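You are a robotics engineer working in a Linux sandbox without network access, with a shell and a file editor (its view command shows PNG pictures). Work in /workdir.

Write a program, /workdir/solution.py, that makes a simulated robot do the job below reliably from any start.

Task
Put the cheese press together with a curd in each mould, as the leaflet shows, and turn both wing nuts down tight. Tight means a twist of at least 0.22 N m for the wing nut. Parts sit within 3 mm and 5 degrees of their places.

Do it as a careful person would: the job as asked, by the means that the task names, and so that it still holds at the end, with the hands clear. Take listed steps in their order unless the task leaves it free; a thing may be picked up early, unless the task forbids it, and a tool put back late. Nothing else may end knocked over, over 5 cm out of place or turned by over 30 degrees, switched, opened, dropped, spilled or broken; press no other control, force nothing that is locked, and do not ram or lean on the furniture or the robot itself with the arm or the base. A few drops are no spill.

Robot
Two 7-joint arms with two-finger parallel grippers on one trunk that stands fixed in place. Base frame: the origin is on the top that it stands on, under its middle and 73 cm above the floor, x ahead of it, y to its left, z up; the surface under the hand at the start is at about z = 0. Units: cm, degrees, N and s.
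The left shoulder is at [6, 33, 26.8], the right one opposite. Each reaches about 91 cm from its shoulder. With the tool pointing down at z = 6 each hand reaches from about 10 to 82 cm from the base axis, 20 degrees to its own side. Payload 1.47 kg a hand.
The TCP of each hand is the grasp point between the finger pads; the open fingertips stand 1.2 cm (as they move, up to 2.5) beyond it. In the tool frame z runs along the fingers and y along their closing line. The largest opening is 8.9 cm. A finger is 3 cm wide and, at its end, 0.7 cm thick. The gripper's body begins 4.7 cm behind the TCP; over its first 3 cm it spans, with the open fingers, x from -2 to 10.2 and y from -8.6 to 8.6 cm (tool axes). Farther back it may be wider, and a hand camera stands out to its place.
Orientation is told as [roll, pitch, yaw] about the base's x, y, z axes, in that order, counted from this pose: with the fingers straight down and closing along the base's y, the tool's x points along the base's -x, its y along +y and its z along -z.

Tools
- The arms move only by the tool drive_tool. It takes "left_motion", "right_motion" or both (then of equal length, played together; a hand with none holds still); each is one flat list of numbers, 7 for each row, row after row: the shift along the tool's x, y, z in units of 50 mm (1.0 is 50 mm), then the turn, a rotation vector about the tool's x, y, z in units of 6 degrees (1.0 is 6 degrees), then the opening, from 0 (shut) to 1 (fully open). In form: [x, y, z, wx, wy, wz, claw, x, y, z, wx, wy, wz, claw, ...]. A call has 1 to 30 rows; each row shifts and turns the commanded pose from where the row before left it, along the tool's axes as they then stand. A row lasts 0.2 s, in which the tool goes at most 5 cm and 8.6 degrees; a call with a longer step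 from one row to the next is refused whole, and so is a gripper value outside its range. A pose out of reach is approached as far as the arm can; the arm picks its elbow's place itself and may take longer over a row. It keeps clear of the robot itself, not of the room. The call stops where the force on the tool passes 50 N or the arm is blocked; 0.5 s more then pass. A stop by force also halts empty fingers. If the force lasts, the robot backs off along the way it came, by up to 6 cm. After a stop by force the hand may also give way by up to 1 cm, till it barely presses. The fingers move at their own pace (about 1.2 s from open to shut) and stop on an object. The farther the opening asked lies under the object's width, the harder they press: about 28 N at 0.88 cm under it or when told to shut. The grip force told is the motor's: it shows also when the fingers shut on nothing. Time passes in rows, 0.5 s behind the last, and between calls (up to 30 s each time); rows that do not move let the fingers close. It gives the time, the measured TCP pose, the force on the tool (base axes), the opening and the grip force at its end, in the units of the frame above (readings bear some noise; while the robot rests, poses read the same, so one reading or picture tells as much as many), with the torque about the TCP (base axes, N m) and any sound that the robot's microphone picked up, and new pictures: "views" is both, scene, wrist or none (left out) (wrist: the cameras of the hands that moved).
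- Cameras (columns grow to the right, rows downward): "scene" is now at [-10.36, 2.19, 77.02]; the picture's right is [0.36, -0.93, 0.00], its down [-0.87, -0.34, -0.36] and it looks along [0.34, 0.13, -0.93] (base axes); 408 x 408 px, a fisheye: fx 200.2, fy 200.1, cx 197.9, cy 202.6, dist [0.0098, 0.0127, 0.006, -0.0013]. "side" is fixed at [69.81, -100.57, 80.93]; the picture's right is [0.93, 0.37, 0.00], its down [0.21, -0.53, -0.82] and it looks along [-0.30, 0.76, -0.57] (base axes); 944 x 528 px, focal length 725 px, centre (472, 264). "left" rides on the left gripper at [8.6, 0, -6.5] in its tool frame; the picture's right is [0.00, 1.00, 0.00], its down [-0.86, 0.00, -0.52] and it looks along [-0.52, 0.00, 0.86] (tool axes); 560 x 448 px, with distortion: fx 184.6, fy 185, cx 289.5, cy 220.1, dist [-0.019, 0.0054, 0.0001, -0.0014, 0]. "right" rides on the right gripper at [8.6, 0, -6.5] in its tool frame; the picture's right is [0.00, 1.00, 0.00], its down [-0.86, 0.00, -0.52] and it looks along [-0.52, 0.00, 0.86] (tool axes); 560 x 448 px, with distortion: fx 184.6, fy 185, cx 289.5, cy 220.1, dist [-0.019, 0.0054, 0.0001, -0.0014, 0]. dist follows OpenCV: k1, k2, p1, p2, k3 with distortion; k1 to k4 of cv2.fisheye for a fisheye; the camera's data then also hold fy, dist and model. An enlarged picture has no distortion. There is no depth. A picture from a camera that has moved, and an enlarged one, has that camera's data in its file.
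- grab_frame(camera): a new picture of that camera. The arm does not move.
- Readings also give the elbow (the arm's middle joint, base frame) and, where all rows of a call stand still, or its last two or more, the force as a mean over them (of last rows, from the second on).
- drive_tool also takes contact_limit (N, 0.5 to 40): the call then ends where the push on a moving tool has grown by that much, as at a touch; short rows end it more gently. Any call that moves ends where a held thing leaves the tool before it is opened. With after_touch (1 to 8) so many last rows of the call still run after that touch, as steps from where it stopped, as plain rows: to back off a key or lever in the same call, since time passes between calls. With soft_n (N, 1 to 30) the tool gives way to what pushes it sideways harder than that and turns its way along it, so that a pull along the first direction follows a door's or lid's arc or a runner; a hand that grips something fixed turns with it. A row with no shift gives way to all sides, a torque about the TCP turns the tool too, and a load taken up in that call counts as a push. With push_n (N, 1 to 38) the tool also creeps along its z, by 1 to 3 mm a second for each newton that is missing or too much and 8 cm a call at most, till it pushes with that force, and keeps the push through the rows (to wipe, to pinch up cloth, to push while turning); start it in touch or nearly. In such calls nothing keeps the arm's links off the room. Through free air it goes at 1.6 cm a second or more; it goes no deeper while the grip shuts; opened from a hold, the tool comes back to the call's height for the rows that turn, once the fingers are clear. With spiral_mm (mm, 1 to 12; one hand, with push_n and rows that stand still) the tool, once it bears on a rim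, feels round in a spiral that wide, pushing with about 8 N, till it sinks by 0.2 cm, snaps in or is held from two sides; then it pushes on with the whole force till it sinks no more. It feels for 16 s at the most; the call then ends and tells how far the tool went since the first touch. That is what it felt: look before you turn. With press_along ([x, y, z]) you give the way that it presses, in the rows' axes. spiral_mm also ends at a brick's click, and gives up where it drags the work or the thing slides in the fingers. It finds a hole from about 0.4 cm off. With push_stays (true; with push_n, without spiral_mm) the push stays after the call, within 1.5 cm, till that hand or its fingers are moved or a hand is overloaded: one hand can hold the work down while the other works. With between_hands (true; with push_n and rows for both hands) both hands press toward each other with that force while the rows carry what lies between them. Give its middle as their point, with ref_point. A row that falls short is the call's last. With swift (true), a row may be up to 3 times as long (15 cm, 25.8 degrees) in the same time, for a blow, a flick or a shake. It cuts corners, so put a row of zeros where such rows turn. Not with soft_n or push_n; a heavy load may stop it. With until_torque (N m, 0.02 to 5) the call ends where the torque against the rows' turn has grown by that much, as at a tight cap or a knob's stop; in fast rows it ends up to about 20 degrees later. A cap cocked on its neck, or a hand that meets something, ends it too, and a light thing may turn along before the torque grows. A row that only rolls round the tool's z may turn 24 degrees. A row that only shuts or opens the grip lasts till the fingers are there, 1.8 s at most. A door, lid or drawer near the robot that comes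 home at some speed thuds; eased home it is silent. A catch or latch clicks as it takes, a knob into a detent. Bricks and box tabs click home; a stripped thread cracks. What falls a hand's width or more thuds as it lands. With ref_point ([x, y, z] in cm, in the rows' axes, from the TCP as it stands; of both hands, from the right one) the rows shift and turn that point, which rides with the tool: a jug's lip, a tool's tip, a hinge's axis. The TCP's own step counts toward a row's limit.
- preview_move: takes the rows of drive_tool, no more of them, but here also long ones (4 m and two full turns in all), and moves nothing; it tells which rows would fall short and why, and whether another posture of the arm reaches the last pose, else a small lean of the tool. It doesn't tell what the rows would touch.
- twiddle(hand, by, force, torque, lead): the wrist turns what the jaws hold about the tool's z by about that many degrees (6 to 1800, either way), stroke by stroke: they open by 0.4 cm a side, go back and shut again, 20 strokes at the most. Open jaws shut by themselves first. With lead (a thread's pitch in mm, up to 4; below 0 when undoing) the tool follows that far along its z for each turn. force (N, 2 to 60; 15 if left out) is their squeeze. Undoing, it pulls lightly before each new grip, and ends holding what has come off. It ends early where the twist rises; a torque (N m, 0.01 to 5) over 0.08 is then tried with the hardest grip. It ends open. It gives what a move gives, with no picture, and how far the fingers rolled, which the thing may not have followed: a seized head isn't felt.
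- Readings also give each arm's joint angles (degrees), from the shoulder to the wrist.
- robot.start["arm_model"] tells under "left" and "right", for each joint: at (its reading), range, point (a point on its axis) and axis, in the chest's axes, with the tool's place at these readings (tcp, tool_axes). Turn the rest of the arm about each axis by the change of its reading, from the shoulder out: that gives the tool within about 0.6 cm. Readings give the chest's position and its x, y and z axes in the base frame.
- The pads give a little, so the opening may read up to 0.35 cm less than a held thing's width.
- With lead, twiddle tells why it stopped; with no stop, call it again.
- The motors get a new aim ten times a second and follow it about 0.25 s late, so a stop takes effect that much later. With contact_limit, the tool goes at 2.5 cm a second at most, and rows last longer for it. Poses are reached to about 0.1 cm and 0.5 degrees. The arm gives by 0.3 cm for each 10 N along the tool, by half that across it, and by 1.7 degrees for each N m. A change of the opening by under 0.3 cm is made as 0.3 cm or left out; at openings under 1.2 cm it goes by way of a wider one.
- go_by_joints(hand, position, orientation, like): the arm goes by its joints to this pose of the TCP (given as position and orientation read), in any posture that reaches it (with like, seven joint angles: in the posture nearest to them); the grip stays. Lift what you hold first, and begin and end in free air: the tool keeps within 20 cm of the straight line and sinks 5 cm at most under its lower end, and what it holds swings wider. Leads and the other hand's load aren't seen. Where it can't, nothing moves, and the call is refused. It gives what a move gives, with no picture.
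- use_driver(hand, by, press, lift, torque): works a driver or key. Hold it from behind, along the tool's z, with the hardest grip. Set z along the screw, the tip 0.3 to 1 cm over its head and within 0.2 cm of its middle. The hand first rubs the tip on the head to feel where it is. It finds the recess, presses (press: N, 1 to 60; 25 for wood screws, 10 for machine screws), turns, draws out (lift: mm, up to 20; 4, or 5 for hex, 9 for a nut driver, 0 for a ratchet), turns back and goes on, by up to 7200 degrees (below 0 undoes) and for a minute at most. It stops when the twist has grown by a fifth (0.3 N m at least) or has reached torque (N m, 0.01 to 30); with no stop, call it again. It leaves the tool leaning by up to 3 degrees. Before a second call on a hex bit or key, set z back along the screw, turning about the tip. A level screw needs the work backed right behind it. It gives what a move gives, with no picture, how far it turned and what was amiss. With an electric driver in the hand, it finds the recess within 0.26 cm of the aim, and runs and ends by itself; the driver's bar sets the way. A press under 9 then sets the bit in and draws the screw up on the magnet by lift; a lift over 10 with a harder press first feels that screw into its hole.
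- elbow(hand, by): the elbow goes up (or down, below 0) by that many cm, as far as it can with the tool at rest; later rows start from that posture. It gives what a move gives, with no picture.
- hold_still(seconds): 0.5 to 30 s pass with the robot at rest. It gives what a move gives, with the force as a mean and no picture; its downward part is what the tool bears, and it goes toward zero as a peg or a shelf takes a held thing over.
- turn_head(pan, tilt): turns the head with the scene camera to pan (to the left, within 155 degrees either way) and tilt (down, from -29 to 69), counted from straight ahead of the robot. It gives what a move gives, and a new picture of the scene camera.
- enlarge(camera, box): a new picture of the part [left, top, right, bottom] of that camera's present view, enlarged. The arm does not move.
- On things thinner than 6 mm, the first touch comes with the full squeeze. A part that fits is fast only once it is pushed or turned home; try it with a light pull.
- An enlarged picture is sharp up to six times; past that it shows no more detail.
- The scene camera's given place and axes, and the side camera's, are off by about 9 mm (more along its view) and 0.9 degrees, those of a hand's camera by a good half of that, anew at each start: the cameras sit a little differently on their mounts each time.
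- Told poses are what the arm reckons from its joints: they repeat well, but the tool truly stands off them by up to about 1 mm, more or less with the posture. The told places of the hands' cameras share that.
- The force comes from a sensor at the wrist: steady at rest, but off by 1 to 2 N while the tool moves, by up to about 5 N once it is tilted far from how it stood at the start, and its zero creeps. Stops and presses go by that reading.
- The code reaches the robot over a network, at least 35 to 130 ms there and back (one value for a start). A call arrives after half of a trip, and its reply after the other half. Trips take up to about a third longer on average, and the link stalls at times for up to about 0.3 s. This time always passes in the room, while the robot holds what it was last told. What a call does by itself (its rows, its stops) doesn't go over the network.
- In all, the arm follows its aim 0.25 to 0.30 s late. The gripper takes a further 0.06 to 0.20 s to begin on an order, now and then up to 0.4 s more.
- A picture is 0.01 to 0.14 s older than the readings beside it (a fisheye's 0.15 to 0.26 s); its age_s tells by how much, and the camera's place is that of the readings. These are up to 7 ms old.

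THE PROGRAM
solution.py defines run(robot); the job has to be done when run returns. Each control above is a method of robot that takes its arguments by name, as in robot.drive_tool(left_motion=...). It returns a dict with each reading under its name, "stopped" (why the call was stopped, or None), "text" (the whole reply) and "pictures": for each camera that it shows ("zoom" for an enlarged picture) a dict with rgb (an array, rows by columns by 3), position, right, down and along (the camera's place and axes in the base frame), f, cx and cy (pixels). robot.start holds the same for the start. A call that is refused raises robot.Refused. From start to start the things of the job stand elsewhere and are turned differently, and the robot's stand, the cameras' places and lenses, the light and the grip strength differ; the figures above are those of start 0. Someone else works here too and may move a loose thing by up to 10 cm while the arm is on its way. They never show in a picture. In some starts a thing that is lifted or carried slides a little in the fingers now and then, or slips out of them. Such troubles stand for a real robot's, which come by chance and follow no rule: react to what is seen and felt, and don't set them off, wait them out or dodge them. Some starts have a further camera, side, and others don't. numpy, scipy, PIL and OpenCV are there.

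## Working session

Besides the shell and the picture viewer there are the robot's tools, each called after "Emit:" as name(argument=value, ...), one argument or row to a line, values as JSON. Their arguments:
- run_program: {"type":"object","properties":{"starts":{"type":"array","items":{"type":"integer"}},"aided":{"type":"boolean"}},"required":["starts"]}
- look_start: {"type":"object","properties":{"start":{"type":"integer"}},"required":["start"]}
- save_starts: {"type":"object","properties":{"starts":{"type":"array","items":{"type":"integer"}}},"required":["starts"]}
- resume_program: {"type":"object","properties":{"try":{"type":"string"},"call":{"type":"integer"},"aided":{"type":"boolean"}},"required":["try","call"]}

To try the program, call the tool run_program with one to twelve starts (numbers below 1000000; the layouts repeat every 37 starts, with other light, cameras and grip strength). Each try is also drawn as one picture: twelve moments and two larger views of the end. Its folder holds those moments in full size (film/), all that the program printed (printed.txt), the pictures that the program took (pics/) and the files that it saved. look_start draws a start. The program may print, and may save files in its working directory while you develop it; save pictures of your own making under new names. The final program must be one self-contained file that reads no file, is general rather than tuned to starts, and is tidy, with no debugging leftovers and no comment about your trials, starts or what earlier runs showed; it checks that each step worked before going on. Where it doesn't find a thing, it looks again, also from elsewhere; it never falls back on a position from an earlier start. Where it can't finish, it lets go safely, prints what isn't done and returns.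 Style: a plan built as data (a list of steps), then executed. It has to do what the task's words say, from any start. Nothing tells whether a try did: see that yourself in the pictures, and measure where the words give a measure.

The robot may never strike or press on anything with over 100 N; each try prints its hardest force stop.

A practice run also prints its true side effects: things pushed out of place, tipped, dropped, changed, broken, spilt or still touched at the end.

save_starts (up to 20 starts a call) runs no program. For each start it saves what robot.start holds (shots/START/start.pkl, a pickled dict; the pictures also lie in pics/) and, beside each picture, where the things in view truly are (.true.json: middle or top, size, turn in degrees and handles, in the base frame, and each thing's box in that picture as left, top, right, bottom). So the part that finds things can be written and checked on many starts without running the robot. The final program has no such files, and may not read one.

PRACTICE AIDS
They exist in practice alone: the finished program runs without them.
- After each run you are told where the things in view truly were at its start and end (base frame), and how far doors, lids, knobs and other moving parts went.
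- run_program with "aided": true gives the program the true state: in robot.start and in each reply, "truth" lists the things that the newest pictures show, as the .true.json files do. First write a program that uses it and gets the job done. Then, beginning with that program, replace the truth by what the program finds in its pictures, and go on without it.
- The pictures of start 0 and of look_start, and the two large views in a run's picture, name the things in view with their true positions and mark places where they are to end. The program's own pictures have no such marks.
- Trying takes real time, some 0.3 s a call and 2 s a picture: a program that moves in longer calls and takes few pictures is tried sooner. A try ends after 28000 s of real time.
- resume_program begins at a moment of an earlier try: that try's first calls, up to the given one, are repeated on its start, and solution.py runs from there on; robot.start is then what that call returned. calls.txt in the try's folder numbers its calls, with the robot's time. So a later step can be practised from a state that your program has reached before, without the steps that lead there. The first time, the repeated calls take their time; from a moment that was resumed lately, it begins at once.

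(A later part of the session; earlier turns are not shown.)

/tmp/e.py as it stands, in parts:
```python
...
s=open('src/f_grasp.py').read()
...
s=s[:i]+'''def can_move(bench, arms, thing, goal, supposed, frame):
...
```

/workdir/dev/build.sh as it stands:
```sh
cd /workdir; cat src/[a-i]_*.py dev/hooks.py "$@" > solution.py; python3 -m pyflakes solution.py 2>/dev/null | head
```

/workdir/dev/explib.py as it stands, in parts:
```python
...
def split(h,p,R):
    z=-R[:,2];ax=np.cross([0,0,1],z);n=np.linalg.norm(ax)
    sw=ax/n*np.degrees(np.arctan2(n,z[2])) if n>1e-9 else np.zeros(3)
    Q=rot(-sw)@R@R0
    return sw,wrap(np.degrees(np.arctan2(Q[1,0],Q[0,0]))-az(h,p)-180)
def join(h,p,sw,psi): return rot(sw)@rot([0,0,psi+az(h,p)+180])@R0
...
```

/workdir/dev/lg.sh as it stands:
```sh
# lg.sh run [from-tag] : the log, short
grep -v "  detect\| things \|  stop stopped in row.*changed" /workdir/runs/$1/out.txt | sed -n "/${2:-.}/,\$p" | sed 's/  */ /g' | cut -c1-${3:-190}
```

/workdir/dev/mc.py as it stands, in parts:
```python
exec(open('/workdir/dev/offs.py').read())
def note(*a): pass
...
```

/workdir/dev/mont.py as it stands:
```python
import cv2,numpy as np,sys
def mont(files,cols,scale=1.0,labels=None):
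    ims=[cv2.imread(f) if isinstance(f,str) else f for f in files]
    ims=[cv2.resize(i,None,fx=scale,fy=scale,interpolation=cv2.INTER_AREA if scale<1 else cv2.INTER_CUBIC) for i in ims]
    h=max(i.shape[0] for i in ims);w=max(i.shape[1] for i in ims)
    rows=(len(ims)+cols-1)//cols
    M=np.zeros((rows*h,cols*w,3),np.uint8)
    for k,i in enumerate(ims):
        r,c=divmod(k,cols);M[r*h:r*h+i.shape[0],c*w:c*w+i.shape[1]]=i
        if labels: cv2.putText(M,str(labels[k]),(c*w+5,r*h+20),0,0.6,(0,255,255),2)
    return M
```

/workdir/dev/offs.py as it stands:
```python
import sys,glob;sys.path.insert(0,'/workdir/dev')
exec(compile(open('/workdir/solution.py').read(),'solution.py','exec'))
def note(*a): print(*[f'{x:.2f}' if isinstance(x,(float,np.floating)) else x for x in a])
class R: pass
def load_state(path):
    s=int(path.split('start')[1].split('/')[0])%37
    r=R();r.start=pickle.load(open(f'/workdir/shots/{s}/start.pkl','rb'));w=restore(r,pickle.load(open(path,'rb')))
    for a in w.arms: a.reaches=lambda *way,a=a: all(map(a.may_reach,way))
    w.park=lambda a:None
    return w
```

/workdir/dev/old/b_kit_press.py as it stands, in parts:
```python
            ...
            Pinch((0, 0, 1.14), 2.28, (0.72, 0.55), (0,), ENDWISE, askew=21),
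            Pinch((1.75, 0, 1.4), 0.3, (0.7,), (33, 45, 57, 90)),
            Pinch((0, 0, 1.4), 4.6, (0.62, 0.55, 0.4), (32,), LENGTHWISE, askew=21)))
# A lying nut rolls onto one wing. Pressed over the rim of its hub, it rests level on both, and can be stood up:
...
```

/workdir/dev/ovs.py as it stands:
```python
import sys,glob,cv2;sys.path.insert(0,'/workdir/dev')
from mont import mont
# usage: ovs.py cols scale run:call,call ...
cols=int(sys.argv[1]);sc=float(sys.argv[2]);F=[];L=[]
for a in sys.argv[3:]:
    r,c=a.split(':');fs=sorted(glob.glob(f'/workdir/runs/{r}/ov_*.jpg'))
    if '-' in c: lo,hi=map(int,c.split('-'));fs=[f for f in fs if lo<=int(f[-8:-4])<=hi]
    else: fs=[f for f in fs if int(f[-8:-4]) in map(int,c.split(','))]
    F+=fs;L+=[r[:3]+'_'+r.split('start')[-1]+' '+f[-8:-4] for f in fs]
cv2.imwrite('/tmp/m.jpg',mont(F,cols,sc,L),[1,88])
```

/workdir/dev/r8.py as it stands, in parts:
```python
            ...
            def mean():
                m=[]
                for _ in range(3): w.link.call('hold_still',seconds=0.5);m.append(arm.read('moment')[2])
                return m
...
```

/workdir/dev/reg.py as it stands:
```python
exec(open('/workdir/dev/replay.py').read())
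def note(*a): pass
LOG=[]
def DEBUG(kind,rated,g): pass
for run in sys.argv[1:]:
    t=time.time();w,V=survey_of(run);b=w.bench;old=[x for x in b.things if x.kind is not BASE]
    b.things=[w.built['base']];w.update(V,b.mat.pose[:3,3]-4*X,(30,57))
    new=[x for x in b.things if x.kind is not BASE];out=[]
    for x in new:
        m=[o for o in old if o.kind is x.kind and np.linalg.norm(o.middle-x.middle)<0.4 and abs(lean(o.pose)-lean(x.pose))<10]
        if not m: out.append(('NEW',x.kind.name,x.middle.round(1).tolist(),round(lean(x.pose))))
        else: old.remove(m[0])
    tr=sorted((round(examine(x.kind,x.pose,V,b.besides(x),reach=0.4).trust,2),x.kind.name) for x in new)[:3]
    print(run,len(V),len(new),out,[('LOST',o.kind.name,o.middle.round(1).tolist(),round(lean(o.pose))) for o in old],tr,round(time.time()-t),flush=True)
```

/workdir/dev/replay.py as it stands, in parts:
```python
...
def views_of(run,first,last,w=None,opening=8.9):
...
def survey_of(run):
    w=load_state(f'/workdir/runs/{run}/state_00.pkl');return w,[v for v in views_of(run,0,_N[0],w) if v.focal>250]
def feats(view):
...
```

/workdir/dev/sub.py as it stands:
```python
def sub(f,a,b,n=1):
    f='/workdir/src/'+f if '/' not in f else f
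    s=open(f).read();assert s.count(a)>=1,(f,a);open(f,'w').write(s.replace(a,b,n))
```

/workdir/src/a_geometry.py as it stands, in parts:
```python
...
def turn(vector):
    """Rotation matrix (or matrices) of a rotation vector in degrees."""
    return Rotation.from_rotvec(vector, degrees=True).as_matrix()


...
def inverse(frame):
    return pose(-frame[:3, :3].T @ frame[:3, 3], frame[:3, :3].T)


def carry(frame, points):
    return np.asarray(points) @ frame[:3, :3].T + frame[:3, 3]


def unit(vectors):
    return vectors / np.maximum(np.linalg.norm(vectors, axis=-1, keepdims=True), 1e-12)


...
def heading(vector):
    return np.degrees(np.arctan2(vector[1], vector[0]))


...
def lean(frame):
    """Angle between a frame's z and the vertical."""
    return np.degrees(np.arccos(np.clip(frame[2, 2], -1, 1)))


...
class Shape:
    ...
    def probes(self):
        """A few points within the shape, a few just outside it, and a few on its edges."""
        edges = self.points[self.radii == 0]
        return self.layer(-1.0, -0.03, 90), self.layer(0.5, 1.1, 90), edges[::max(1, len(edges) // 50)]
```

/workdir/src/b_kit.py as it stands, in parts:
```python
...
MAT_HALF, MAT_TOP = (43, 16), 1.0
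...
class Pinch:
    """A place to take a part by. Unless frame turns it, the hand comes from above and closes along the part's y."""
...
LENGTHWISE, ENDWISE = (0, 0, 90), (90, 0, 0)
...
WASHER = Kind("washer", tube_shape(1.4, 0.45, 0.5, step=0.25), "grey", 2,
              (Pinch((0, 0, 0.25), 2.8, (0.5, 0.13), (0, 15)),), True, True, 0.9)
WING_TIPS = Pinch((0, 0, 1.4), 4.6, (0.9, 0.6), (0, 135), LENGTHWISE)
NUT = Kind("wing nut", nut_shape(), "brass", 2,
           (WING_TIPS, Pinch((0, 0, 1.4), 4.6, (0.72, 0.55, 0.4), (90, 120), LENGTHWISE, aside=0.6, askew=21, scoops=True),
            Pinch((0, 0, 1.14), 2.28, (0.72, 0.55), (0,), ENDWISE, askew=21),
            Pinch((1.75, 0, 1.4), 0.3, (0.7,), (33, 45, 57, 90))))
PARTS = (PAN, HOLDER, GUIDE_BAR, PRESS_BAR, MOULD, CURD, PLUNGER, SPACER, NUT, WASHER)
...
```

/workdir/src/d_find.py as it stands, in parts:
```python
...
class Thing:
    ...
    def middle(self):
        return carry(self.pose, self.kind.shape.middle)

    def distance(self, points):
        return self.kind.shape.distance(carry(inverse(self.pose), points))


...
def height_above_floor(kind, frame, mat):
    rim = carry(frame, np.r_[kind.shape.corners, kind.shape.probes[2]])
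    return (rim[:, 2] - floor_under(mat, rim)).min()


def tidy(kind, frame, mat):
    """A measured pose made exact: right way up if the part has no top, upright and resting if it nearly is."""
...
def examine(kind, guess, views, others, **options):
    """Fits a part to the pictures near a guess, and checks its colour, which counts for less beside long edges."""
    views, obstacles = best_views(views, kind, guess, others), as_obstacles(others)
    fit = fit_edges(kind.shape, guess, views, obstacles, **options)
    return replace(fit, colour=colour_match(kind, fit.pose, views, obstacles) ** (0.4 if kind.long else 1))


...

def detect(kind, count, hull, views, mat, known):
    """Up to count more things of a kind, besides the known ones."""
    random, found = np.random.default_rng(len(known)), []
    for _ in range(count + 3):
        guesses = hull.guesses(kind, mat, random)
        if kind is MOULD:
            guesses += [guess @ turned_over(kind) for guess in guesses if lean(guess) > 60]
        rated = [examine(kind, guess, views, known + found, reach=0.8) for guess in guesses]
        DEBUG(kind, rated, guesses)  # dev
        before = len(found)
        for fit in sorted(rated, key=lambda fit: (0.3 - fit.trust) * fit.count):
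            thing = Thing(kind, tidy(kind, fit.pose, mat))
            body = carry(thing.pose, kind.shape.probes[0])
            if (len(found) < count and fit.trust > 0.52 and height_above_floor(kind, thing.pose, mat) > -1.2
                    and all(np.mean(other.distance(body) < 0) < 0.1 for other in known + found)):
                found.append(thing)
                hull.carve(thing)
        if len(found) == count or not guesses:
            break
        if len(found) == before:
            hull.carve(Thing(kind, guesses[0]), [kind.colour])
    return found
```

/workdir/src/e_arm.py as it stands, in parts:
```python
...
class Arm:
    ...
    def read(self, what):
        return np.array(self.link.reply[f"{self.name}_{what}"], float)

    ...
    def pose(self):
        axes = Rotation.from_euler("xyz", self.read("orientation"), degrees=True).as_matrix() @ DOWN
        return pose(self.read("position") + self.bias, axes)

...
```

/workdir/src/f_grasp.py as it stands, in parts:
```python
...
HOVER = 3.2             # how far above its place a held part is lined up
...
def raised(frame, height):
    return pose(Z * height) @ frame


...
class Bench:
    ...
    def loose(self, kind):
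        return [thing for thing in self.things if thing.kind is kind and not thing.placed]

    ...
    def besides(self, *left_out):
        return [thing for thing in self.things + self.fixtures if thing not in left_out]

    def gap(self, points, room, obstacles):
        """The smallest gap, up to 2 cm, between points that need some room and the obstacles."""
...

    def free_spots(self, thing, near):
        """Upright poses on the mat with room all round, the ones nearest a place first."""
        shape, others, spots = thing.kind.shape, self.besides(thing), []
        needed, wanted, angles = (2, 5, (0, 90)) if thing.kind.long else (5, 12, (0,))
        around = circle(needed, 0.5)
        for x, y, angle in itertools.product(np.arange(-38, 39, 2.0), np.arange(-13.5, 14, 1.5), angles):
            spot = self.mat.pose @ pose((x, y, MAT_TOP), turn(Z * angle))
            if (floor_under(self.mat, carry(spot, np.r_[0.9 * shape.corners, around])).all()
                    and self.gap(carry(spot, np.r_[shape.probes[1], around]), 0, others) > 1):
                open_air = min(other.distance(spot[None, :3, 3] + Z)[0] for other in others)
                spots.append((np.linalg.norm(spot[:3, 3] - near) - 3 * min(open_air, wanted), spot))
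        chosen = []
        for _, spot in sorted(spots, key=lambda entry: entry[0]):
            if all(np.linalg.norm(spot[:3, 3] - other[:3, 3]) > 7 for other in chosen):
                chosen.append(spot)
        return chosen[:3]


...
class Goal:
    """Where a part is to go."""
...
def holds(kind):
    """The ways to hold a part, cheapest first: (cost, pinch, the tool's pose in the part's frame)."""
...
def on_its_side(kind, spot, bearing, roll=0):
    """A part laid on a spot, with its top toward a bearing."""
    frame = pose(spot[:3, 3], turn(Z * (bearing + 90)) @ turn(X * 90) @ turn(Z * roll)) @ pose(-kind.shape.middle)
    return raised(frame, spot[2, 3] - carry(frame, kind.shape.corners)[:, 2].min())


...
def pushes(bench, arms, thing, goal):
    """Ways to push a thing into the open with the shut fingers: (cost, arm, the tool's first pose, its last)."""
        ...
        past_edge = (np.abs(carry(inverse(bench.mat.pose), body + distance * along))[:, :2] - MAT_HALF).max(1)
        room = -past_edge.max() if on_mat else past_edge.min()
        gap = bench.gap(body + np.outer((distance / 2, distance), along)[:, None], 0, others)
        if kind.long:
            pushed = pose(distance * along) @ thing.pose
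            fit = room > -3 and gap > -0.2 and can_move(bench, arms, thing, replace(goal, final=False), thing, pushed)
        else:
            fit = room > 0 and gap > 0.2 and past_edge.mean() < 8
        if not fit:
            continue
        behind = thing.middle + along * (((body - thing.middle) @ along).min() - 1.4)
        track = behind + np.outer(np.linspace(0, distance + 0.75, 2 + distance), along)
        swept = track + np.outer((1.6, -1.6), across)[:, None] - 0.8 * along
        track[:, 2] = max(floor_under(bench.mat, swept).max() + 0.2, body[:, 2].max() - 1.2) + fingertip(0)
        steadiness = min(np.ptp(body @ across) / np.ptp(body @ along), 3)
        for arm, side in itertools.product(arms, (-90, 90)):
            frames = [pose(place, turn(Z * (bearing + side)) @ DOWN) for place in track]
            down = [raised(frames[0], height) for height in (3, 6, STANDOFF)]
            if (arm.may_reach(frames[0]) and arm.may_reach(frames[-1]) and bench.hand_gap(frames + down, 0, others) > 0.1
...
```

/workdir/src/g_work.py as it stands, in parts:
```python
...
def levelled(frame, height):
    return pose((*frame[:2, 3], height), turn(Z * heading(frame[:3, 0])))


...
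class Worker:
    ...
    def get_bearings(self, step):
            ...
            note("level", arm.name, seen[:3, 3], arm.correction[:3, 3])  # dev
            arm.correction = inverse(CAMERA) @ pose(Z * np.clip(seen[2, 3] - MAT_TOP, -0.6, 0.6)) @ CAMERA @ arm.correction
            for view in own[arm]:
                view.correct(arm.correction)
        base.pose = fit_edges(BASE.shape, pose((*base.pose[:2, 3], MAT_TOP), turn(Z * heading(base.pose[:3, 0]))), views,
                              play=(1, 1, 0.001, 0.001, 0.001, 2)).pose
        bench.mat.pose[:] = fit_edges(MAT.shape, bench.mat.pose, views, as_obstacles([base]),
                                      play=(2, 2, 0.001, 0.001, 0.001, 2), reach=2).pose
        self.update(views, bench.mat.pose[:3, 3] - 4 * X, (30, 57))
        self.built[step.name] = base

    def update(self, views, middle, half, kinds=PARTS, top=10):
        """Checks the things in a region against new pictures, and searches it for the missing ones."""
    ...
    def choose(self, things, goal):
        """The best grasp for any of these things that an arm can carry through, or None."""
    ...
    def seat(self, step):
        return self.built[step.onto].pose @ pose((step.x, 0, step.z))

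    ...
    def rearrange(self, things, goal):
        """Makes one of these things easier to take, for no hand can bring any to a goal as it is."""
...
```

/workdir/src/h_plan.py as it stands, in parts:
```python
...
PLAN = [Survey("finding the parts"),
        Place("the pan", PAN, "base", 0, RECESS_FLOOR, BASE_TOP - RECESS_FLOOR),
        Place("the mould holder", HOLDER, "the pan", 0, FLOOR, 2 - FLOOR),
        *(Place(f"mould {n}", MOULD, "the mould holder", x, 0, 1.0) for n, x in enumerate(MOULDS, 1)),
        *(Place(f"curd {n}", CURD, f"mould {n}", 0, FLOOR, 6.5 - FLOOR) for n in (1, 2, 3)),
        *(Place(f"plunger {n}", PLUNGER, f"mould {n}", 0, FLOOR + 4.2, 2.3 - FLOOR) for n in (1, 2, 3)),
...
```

```bash
cd /workdir; python3 - <<'E'
exec(open('dev/sub.py').read())
sub('b_kit.py','''            Pinch((1.75, 0, 1.4), 0.3, (0.7,), (33, 45, 57, 90))))''','''            Pinch((1.75, 0, 1.4), 0.3, (0.7,), (33, 45, 57, 90)),
            Pinch((0, -0.55, 0.615), 1.23, (0.3,), (0, 15), ENDWISE, makeshift=True)))''')
sub('d_find.py','''            body = carry(thing.pose, kind.shape.probes[0])
            if (len(found) < count and fit.trust > 0.52 and height_above_floor(kind, thing.pose, mat) > -1.2
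                    and all(np.mean(other.distance(body) < 0) < 0.1 for other in known + found)):
''','''            if len(found) < count and fit.trust > 0.52 and could_rest(thing, mat, known + found):
''')
sub('d_find.py','''def detect(kind, count, hull, views, mat, known):''','''def could_rest(thing, mat, others):
    """Whether a thing can lie so: not in the table or in another thing, nor high in the air."""
    body = carry(thing.pose, thing.kind.shape.probes[0])
    gaps = np.array([other.distance(body) for other in others])
    height = height_above_floor(thing.kind, thing.pose, mat)
    borne = height < 3 or any(other.kind.colour and gap.min() < 1 for other, gap in zip(others, gaps))
    return height > -1.2 and borne and (gaps < 0).mean(1).max() < 0.1


def detect(kind, count, hull, views, mat, known):''')
sub('g_work.py','''        self.update(views, bench.mat.pose[:3, 3] - 4 * X, (30, 57))
''','''        for _ in range(2):      # the parts that are found first no longer confuse the search for the rest
            self.update(views, bench.mat.pose[:3, 3] - 4 * X, (30, 57))
''')
sub('f_grasp.py','''    def free_spots(self, thing, near):''','''    def overhang(self, points):
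        """How far points lie past where the table must reach: under the robot, and a little beyond the mat's ends."""
        past_mat = np.abs(carry(inverse(self.mat.pose), points)[:, 0]) - MAT_HALF[0]
        return max(0, np.minimum(np.abs(points[:, 1]) - 38, past_mat - 1.5).max())

    def free_spots(self, thing, near):''')
sub('f_grasp.py','''        if not fit:
            continue
''','''        if not fit or bench.overhang(body + distance * along) > bench.overhang(body):
            continue
''')
E
bash dev/build.sh dev/r11.py
cat > /tmp/t21.py <<'E'
exec(open('/workdir/dev/replay.py').read())
run='044_start71'
w=load_state(f'/workdir/runs/{run}/state_18.pkl');b=w.bench
V=views_of(run,620,634,w);nut=b.loose(NUT)[0]
f=examine(NUT,nut.pose,V,b.besides(nut),reach=0.8);nut.pose=tidy(NUT,f.pose,b.mat)
print([(round(c,1),lean(t).round()) for c,p,t in holds(NUT) if p.makeshift])
def shift(thing,goal):
    g=w.choose([thing],goal)
    if g: print(NUT.pinches.index(g.pinch),lean(g.tool),goal.pose[:3,3],lean(goal.pose@g.put),lean(goal.pose@g.put@inverse(g.hold)))
    return g is not None
w.shift=shift;step=PLAN[19];print(step.name)
goal=Goal(w.seat(step),step.entry+HOVER,step.kind.drop,3,final=True)
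t=time.time();print(w.choose([nut],goal));w.rearrange([nut],goal);print(time.time()-t)
print([(s[:3,3],e[:3,3]) for c,a,s,e in pushes(b,w.arms,nut,goal)])
E
python3 /tmp/t21.py
sed -i 's/b.things=\[w.built\[.base.\]\];w.update(V,b.mat.pose\[:3,3\]-4\*X,(30,57))/b.things=[w.built["base"]];[w.update(V,b.mat.pose[:3,3]-4*X,(30,57)) for _ in (0,1)]/' dev/reg.py; sed -i 's/if v.focal>250\]/if v.focal>250 and not (v.call<10 and int(run[:3])>43)]/' dev/replay.py; (timeout 500 python3 dev/reg.py 044_start47 044_start57 > /tmp/r1.txt &  timeout 500 python3 dev/reg.py 042_start34 034_start6 > /tmp/r2.txt; wait); cat /tmp/r1.txt /tmp/r2.txt
```

```text
[(8.0, np.float64(90.0)), (8.0, np.float64(90.0))]
wing nut 2
None
grasp right wing nut 18.76 [ 43.68 -11.11   3.38  28.15  15.15  40.37] [ 40.94   2.12   3.33 -15.3   58.02 -77.35] [ 0.   -0.61  2.74] 3.03 0.60
4 148.02856013137762 [ 45.02 -31.98   1.  ] 29.999992297250383 119.99999229724934
0.8141324520111084
[(array([ 45.03, -40.53,   3.63]), array([ 49.78, -40.53,   3.63])), (array([ 45.03, -40.53,   3.63]), array([ 49.78, -40.53,   3.63]))]
044_start47 18 19 [('NEW', 'washer', [48.0, 32.6, 2.1], 0), ('NEW', 'washer', [48.0, 38.1, 2.1], 0)] [] [(np.float64(0.74), 'plunger'), (np.float64(0.76), 'washer'), (np.float64(0.76), 'wing nut')] 29
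044_start57 18 19 [('NEW', 'washer', [42.9, 42.4, 2.1], 0)] [] [(np.float64(0.81), 'pan'), (np.float64(0.81), 'washer'), (np.float64(0.83), 'wing nut')] 30
042_start34 18 19 [('NEW', 'curd', [34.2, -17.0, 3.1], 0)] [] [(np.float64(0.52), 'pan'), (np.float64(0.56), 'guide bar'), (np.float64(0.56), 'mould holder')] 33
034_start6 18 18 [] [] [(np.float64(0.57), 'mould'), (np.float64(0.6), 'curd'), (np.float64(0.6), 'mould')] 33
```

```bash
cd /workdir; cat > dev/mcedge.py <<'E'
exec(open('/workdir/dev/offs.py').read())
def note(*a): pass
rng=np.random.default_rng(1)
CL={'mould':(3,[(0,0),(90,0)]),'curd':(7,[(0,0),(90,0)]),'plunger':(10,[(0,0),(106.5,0)]),'spacer':(12,[(90,0)]),'washer':(16,[(0,0)]),'wing nut':(18,[(0,0),(90,18),(122,0)])}
for name in sys.argv[1].split(','):
  i,poses=CL[name];step=PLAN[i+1]
  for tilt,roll in poses:
    res=[];t0=time.time()
    for k in range(int(sys.argv[2])):
        w=load_state(f'/workdir/runs/044_start71/state_{i:02d}.pkl');b=w.bench;th=b.loose(step.kind)[0]
        b.things=[t for t in b.things if t is th or t.kind is not th.kind or t.placed]
        while 1:
            p=b.mat.pose[:3,3]+[rng.uniform(-21,21),rng.uniform(-48,48),0]
            f=pose(p,turn(Z*rng.uniform(0,360))@turn(X*tilt)@turn(Z*roll))@pose(-th.kind.shape.middle)
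            C=carry(f,th.kind.shape.corners);past=(np.abs(carry(inverse(b.mat.pose),C))[:,:2]-MAT_HALF).max(1).min()
            if not 0.02<past<0.7: continue
            f=raised(f,-C[:,2].min())
            if b.gap(carry(f,np.r_[th.kind.shape.corners,th.kind.shape.probes[0]]),0,b.besides(th))>1.9: break
        th.pose=f;m0=th.middle-b.mat.pose[:3,3];log=''
        def shift(thing,goal):
            g=w.choose([thing],goal)
            if g:
                globals()['log']+=('s' if lean(goal.pose)<45 else 'l')+str(thing.kind.pinches.index(g.pinch))+'_'
                sp=goal.pose@g.put;thing.pose=sp if lean(sp)>45 else levelled(sp,MAT_TOP)
                if thing.kind is NUT and 45<lean(sp): thing.pose=on_its_side(NUT,pose((*thing.middle[:2],1)),heading(sp[:3,2]),18)
            return g is not None
        def nudge(thing,goal):
            global log
            ways=sorted(pushes(b,w.arms,thing,goal),key=lambda e:e[0])
            if ways:
                _,arm,s,e=ways[0];thing.pose=pose((e-s)[:3,3]-0.75*unit((e-s)[:3,3]))@thing.pose;log+='p'
            return bool(ways)
        w.shift=shift;w.nudge=nudge;w.look_afresh=lambda t:None;seat=w.seat(step);goal=Goal(seat,step.entry+HOVER,step.kind.drop,3 if step.kind is NUT else 62,final=True)
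        try:
            for n in range(7):
                if w.choose([th],goal): log+=str(n);break
                w.rearrange([th],goal)
            else: log+='LOOP'
        except Trouble as t: log+=f'FAIL{n}'
        if 'FAIL' in log or 'LOOP' in log or 'p' in log: log+=f'({m0[0]:.0f},{m0[1]:.0f};{heading(f[:3,2]):.0f})'
        res.append(log)
    print(name,tilt,roll,' '.join(res),round(time.time()-t0),flush=True)
E
(timeout 550 python3 dev/mcedge.py "wing nut" 24 > /tmp/r1.txt 2>&1 & timeout 550 python3 dev/mcedge.py washer,spacer,plunger,curd,mould 12 > /tmp/r2.txt 2>&1; wait); cat /tmp/r1.txt /tmp/r2.txt; cat dev/r14.py
```

```text
wing nut 0 0 s3_1 s3_1 s3_1 s3_1 s3_1 FAIL0(-17,39;0) s3_1 s3_1 s3_1 s3_1 s3_1 s3_1 s3_1 s3_1 s3_1 s3_1 p1(17,41;0) s3_1 s3_1 s3_1 s3_1 s3_1 s3_1 s3_1 61
wing nut 90 18 s4_1 ppps1_4(9,-45;-111) s4_1 pps4_3(-10,45;32) ps4_2(18,37;-46) ps1_2(18,37;-35) s4_1 s4_1 FAIL0(-17,-43;-104) s4_1 FAIL0(-19,-43;-94) ps4_2(-18,-30;115) s4_1 s4_1 ps1_2(-18,-7;-157) FAIL0(-19,-31;-84) ps1_2(-18,-7;-158) s1_1 FAIL0(-18,-37;166) s4_1 s4_1 s4_1 FAIL0(-18,27;130) s1_1 301
washer 0 0 0 FAIL0(-18,-43;0) pppppp6(9,45;0) 0 FAIL0(-18,-39;0) ppppFAIL4(-11,-45;0) FAIL0(-18,36;0) FAIL0(-18,-35;0) 0 pp2(-10,45;0) 0 0 15
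spacer 90 0 0 0 FAIL0(3,-45;-172) 0 0 0 0 0 ppppl1_5(-0,45;-174) 0 0 0 61
plunger 0 0 0 0 0 0 0 0 0 0 0 0 0 0 5
plunger 106.5 0 FAIL0(-20,34;152) l1_1 l1_1 0 pFAIL1(-19,-31;-84) 0 0 FAIL0(-20,38;-118) 0 s1_1 s1_1 0 44
curd 0 0 0 0 0 0 0 0 0 0 0 0 0 0 37
curd 90 0 0 0 0 0 0 0 s0_1 s0_1 s0_1 s0_1 0 ppppFAIL4(19,31;-167) 50
mould 0 0 0 0 0 0 0 0 0 0 0 0 0 0 4
mould 90 0 0 0 s0_1 0 l1_1 0 s0_1 s0_1 s0_1 0 0 l1_1 22
# resume, with pictures around each grip
_grip=Arm.grip
def grip(arm,opening):
    def snap():
        v=arm.picture(carry(arm.pose,[(x,y,z) for x in(-3,3) for y in(-4,4) for z in(0,3)]));cv2.imwrite(f'ov_{_N[0]:04d}.jpg',v.rgb[...,::-1]);note('snap',arm.read('opening'),arm.read('finger_force'),arm.read('force'),arm.pose[:3,3])
    if opening<arm.claw: snap()
    _grip(arm,opening);snap()
Arm.grip=grip
ATTEMPTS=2
def run(robot):
    global Worker
    w=begin(robot);Worker=lambda *a:w
    k=PLAN.index(w.undone()[0]);PLAN[k+1:]=[]
    _run(robot)
```

```bash
cd /workdir; python3 - <<'E'
exec(open('dev/sub.py').read())
sub('b_kit.py','''              (Pinch((0, 0, 0.25), 2.8, (0.5, 0.13), (0, 15)),), True, True, 0.9)''','''              (Pinch((0, 0, 0.25), 2.8, (0.5, 0.13), (0, 15)), Pinch((0.6, 0, 0.25), 2.8, (0.13,))), True, True, 0.9)''')
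E
sed -i 's/^ATTEMPTS=2/ATTEMPTS=5/' dev/r14.py; bash dev/build.sh dev/r14.py; timeout 300 python3 dev/mcedge.py washer 16; sed -n 615,619p runs/044_start71/calls.txt
```

```text
washer 0 0 0 FAIL0(-18,-43;0) 0 0 FAIL0(-18,-39;0) 0 FAIL0(-18,36;0) FAIL0(-18,-35;0) 0 0 0 0 0 0 0 0 7
615 870.7 s drive_tool
616 871.8 s hold_still
617 871.9 s enlarge
618 887.9 s preview_move
619 891.7 s drive_tool
```

Emit:
resume_program(
  try="044_start71",
  call=617,
)

```text
start 71: the program ran to its end; ended at 1160 s after 228 calls; force stops 0; side effects: none; picture: runs/045_start71/film.png
truly, at the start (base frame, cm): blue whey pan middle [26.0, 34.5, 2.0], turned -90.0 degrees; mould holder middle [38.8, 34.5, 2.7], turned -90.0 degrees; cheese mould middle [15.6, -9.0, 3.3], turned -17.0 degrees; curd round middle [34.2, -17.0, 3.1], turned 7.0 degrees; wooden plunger middle [42.7, -17.9, 4.6], turned 74.0 degrees; cheese mould middle [24.5, -26.5, 4.3], turned -90.0 degrees; curd round middle [33.2, -26.5, 3.1], turned -90.0 degrees; wooden plunger middle [41.5, -26.5, 4.6], turned -90.0 degrees; cheese mould middle [20.5, -37.5, 4.3], turned 109.0 degrees; curd round middle [33.2, -35.0, 3.1], turned -90.0 degrees; wooden plunger middle [40.3, -34.4, 4.6], turned 38.0 degrees; pale guide bar middle [23.5, 4.0, 1.7], turned -90.0 degrees; dark press bar middle [47.5, 4.0, 1.9], turned -90.0 degrees; red spacer middle [48.0, 31.0, 5.0], turned -90.0 degrees; thick washer middle [48.0, 43.0, 2.1], turned -90.0 degrees; red spacer middle [48.0, 25.5, 5.0], turned -90.0 degrees
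truly, at the end (base frame, cm): blue whey pan middle [35.6, 4.0, 4.1], turned -90.0 degrees; mould holder middle [35.6, 4.0, 5.2], turned -90.0 degrees; cheese mould middle [35.6, -2.5, 6.7], turned -15.0 degrees; curd round middle [35.5, 10.7, 6.0], turned 14.0 degrees; wooden plunger middle [35.6, -2.7, 11.7], turned 76.0 degrees; cheese mould middle [35.6, 4.0, 6.7], turned -97.0 degrees; curd round middle [35.6, -2.4, 6.0], turned -88.0 degrees; wooden plunger middle [35.5, 4.0, 11.7], turned -89.0 degrees; cheese mould middle [35.6, 10.7, 6.7], turned 61.0 degrees; curd round middle [35.8, 4.0, 6.0], turned -86.0 degrees; wooden plunger middle [35.5, 10.7, 11.7], turned 44.0 degrees; pale guide bar middle [35.6, 4.0, 12.3], turned -90.0 degrees; dark press bar middle [35.6, 4.0, 16.2], turned -90.0 degrees; red spacer middle [35.5, 18.1, 7.6], turned -83.0 degrees; thick washer middle [35.5, -10.2, 17.3], turned -87.0 degrees; red spacer middle [35.6, -10.2, 7.6], turned -100.0 degrees
Not done: wing nut 2.
```

```bash
cd /workdir; bash dev/lg.sh 045_start71 . 170 | grep -v "seat \|recheck" | head -90; grep -a " things " runs/045_start71/out.txt | cut -c1-120; ls runs/045_start71/ov_* | wc -l
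```

```text
 0.0 #0 resume 0.03 18
 871.9 #618 grasp right wing nut 19.82 [ 43.91 -11.3 3.27 35.8 19.08 39.38] [ 40.94 2.12 3.33 -15.3 58.02 -77.35] [ 0. -0.61 2.74] 2.23 0.60
 879.5 #622 refit wing nut [-0.1 -0.07 0.08 -6.38 1.13 1.37] 0.91 0.99 76
 885.9 #626 snap 2.19 0.0 [0.2 0.1 0.7] [ 48.9 -41.5 3.46]
 888.3 #629 snap 1.19 28.2 [0.1 0. 0.8] [ 48.89 -41.5 3.46]
 888.3 #629 gripped False 1.19 28.2 [0.1 0. 0.8] [-0.06 -0.02 0. ]
 892.0 #633 hold [-0.04 0.02 -0. -0.14 -0.24 0.13] 0.96 0.99 35 1.19 27.4
 897.6 #637 hold [-0. -0. 0.01 -0.13 0.23 0.13] 0.93 0.99 36 1.19 27.8
 901.6 #639 lower True 0.25 [-0.5 0. 2.2] [ 0.01 -0.05 0.01]
 903.9 #642 snap 2.16 0.1 [0.7 0.6 3.7] [ 46.95 -31.52 3.68]
 927.6 #660 ===== r660
 927.6 #661 grasp right wing nut 17.50 [ 36.01 -0.93 4.38 18.7 -26.03 126.87] [ 33.72 5.7 3.33 51.84 -30.21 -35.93] [0. 0.61 2.74] 3.03 0.60
 939.4 #666 refit wing nut [ 0.04 0.01 -0. 0.06 0.26 -0.78] 0.95 0.99 74
 945.7 #670 snap 3.0 0.0 [0.3 0.4 0.3] [ 41.97 -33.58 4.42]
 948.3 #673 snap 1.19 27.6 [-0.1 0. 0.9] [ 41.97 -33.58 4.42]
 948.3 #673 gripped False 1.19 27.6 [-0.1 0. 0.9] [-0.01 0.03 -0.01]
 952.0 #677 hold [ 0.03 -0.02 0. 0. -0.58 0.03] 0.96 0.99 35 1.19 27.1
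 958.5 #681 hold [-0. -0.01 -0. -0.02 -0.09 0.07] 0.94 0.99 35 1.19 27.5
 962.2 #683 lower True 0.55 [-0.6 0. 4.4] [-0.3 0.19 -0.05]
 964.9 #686 snap 2.05 0.1 [2.8 3.9 6.6] [ 39.51 -29.48 4.03]
 987.8 #704 ===== r704
 987.8 #705 grasp right wing nut 17.31 [ 36.91 12.11 4.39 -27.9 15.07 -41.63] [37.17 10.9 3.33 0.24 60. 78.87] [0. 0.61 2.74] 3.03 0.60
 995.6 #709 refit wing nut [ 0.03 0.03 -0.04 -0.46 0.14 -0.67] 0.95 0.97 74
1001.9 #713 snap 3.0 0.0 [0. 0.4 0.6] [ 42.05 -25.21 4.37]
1004.7 #716 snap 1.19 26.7 [ 1.2 -0.1 2.7] [ 42.09 -25.2 4.41]
1004.7 #716 gripped False 1.19 26.7 [ 1.2 -0.1 2.7] [ 0.11 -0.06 -0.01]
1009.2 #720 hold [ 0.01 -0.02 0. -0. -0.7 -0.02] 0.95 0.99 36 1.19 26.9
1016.1 #724 hold [-0. -0. -0.01 -0.04 0.18 0.19] 0.94 0.99 35 1.19 27.2
1019.6 #726 lower True 0.63 [0.3 0.4 2.6] [-0.04 -0.19 0.05]
1021.9 #729 snap 1.97 0.0 [-6. 1. 10.3] [ 42.32 -25.93 4.1 ]
1042.1 #747 ===== r747
1047.6 #750 preview left hand would fall short: row 9 (row 9: the arm would meet the other arm; short by 1.9 cm and 0.0 degrees; another posture of the arm reaches the la
1047.6 #751 preview left hand would fall short: row 9, 13, 14, 15, 16, 17 (row 9: the arm would meet the other arm; short by 1.8 cm and 2.0 degrees; another posture of th
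1047.6 #752 preview left hand would fall short: row 9, 13, 14, 15, 16, 17 (row 9: the arm would meet the other arm; short by 1.8 cm and 2.0 degrees; another posture of th
1047.6 #753 preview left hand would fall short: row 9, 13, 14, 15, 16, 17, 18 (row 9: the arm would meet the other arm; short by 1.9 cm and 0.0 degrees; another posture o
1047.6 #754 preview left hand would fall short: row 9, 16, 17 (row 9: the arm would meet the other arm; short by 1.8 cm and 2.0 degrees; another posture of the arm reache
1047.6 #755 preview left hand would fall short: row 9 (row 9: the arm would meet the other arm; short by 1.9 cm and 0.0 degrees; another posture of the arm reaches the la
1047.6 #756 grasp right wing nut 14.76 [ 32.54 12.5 3.53 -0.02 -2.06 -12.97] [ 32.45 12.82 3.82 -25.33 16.08 44.78] [1.81 0. 1.22] 6.40 0.15
1054.3 #760 refit wing nut [ 0.01 0. -0.05 0.61 -0.25 0.04] 0.95 0.99 99
1061.5 #763 surface True -0.06 [0.6 0.4 1. ]
1063.4 #766 snap 6.37 0.1 [0.2 0.3 0.4] [ 37.87 -25.93 3.43]
1066.6 #769 snap 4.59 25.1 [0.1 0.3 0.8] [ 37.75 -25.99 3.45]
1066.6 #769 gripped False 4.59 25.1 [0.1 0.3 0.8] [-0.07 0.01 -0.03]
1070.3 #773 hold [ 0.24 -0.05 0.06 -0.09 11.44 -0.13] 0.84 0.86 73 4.59 25.1
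1075.2 #777 hold [ 0.02 -0. 0.01 -0. 1.77 -0.09] 0.69 0.99 71 4.59 25.3
1079.7 #779 lower True -0.02 [-0.2 0.1 0.8] [ 0.04 -0.1 0.02]
1082.0 #782 snap 5.43 0.1 [-0.4 0.1 0.6] [ 37.75 -25.62 3.76]
1102.4 #800 ===== r800
1102.4 #801 grasp right wing nut 17.58 [ 31. 9.94 4.38 27.42 -16.83 -41.56] [ 32.54 15.01 3.33 -42.26 42.59 -60.24] [ 0. -0.61 2.74] 3.03 0.60
1109.1 #805 refit wing nut [ 0.03 0.02 -0.04 -0.25 0.07 0.64] 0.94 0.99 74
1115.4 #809 snap 3.05 0.0 [ 0.3 -0.1 0.4] [ 36.49 -27.64 4.36]
1118.2 #812 snap 1.19 28.5 [1.3 0.3 1.7] [ 36.48 -27.63 4.36]
1118.2 #812 gripped False 1.19 28.5 [1.3 0.3 1.7] [-0.13 0.06 -0.02]
1121.9 #816 hold [-0.02 0.01 -0.01 -0.01 -0.22 0.08] 0.94 0.99 35 1.19 28.2
1126.5 #820 hold [-0. 0. -0.01 0.01 0.01 -0.07] 0.97 0.94 35 1.19 28.7
1130.1 #822 lower True 0.61 [-0.3 -0.2 2.7] [ 0.15 -0.13 0. ]
1132.4 #825 snap 2.0 0.0 [-3.9 -3.2 9.8] [ 37.34 -24.8 4.12]
1155.8 #843 ===== r843
 927.6 #660 things [('wing nut', [42.8, -33.0, 1.8], 122)]
 987.8 #704 things [('wing nut', [41.6, -26.1, 1.8], 122)]
1042.1 #747 things [('wing nut', [38.7, -26.0, 1.8], 122)]
1102.4 #800 things [('wing nut', [37.1, -26.8, 1.8], 122)]
1155.8 #843 things [('wing nut', [34.7, -27.4, 1.8], 122)]
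30
```

```bash
cd /workdir; python3 dev/ovs.py 6 0.55 045_start71:620-800
```

```text
(no output)
```

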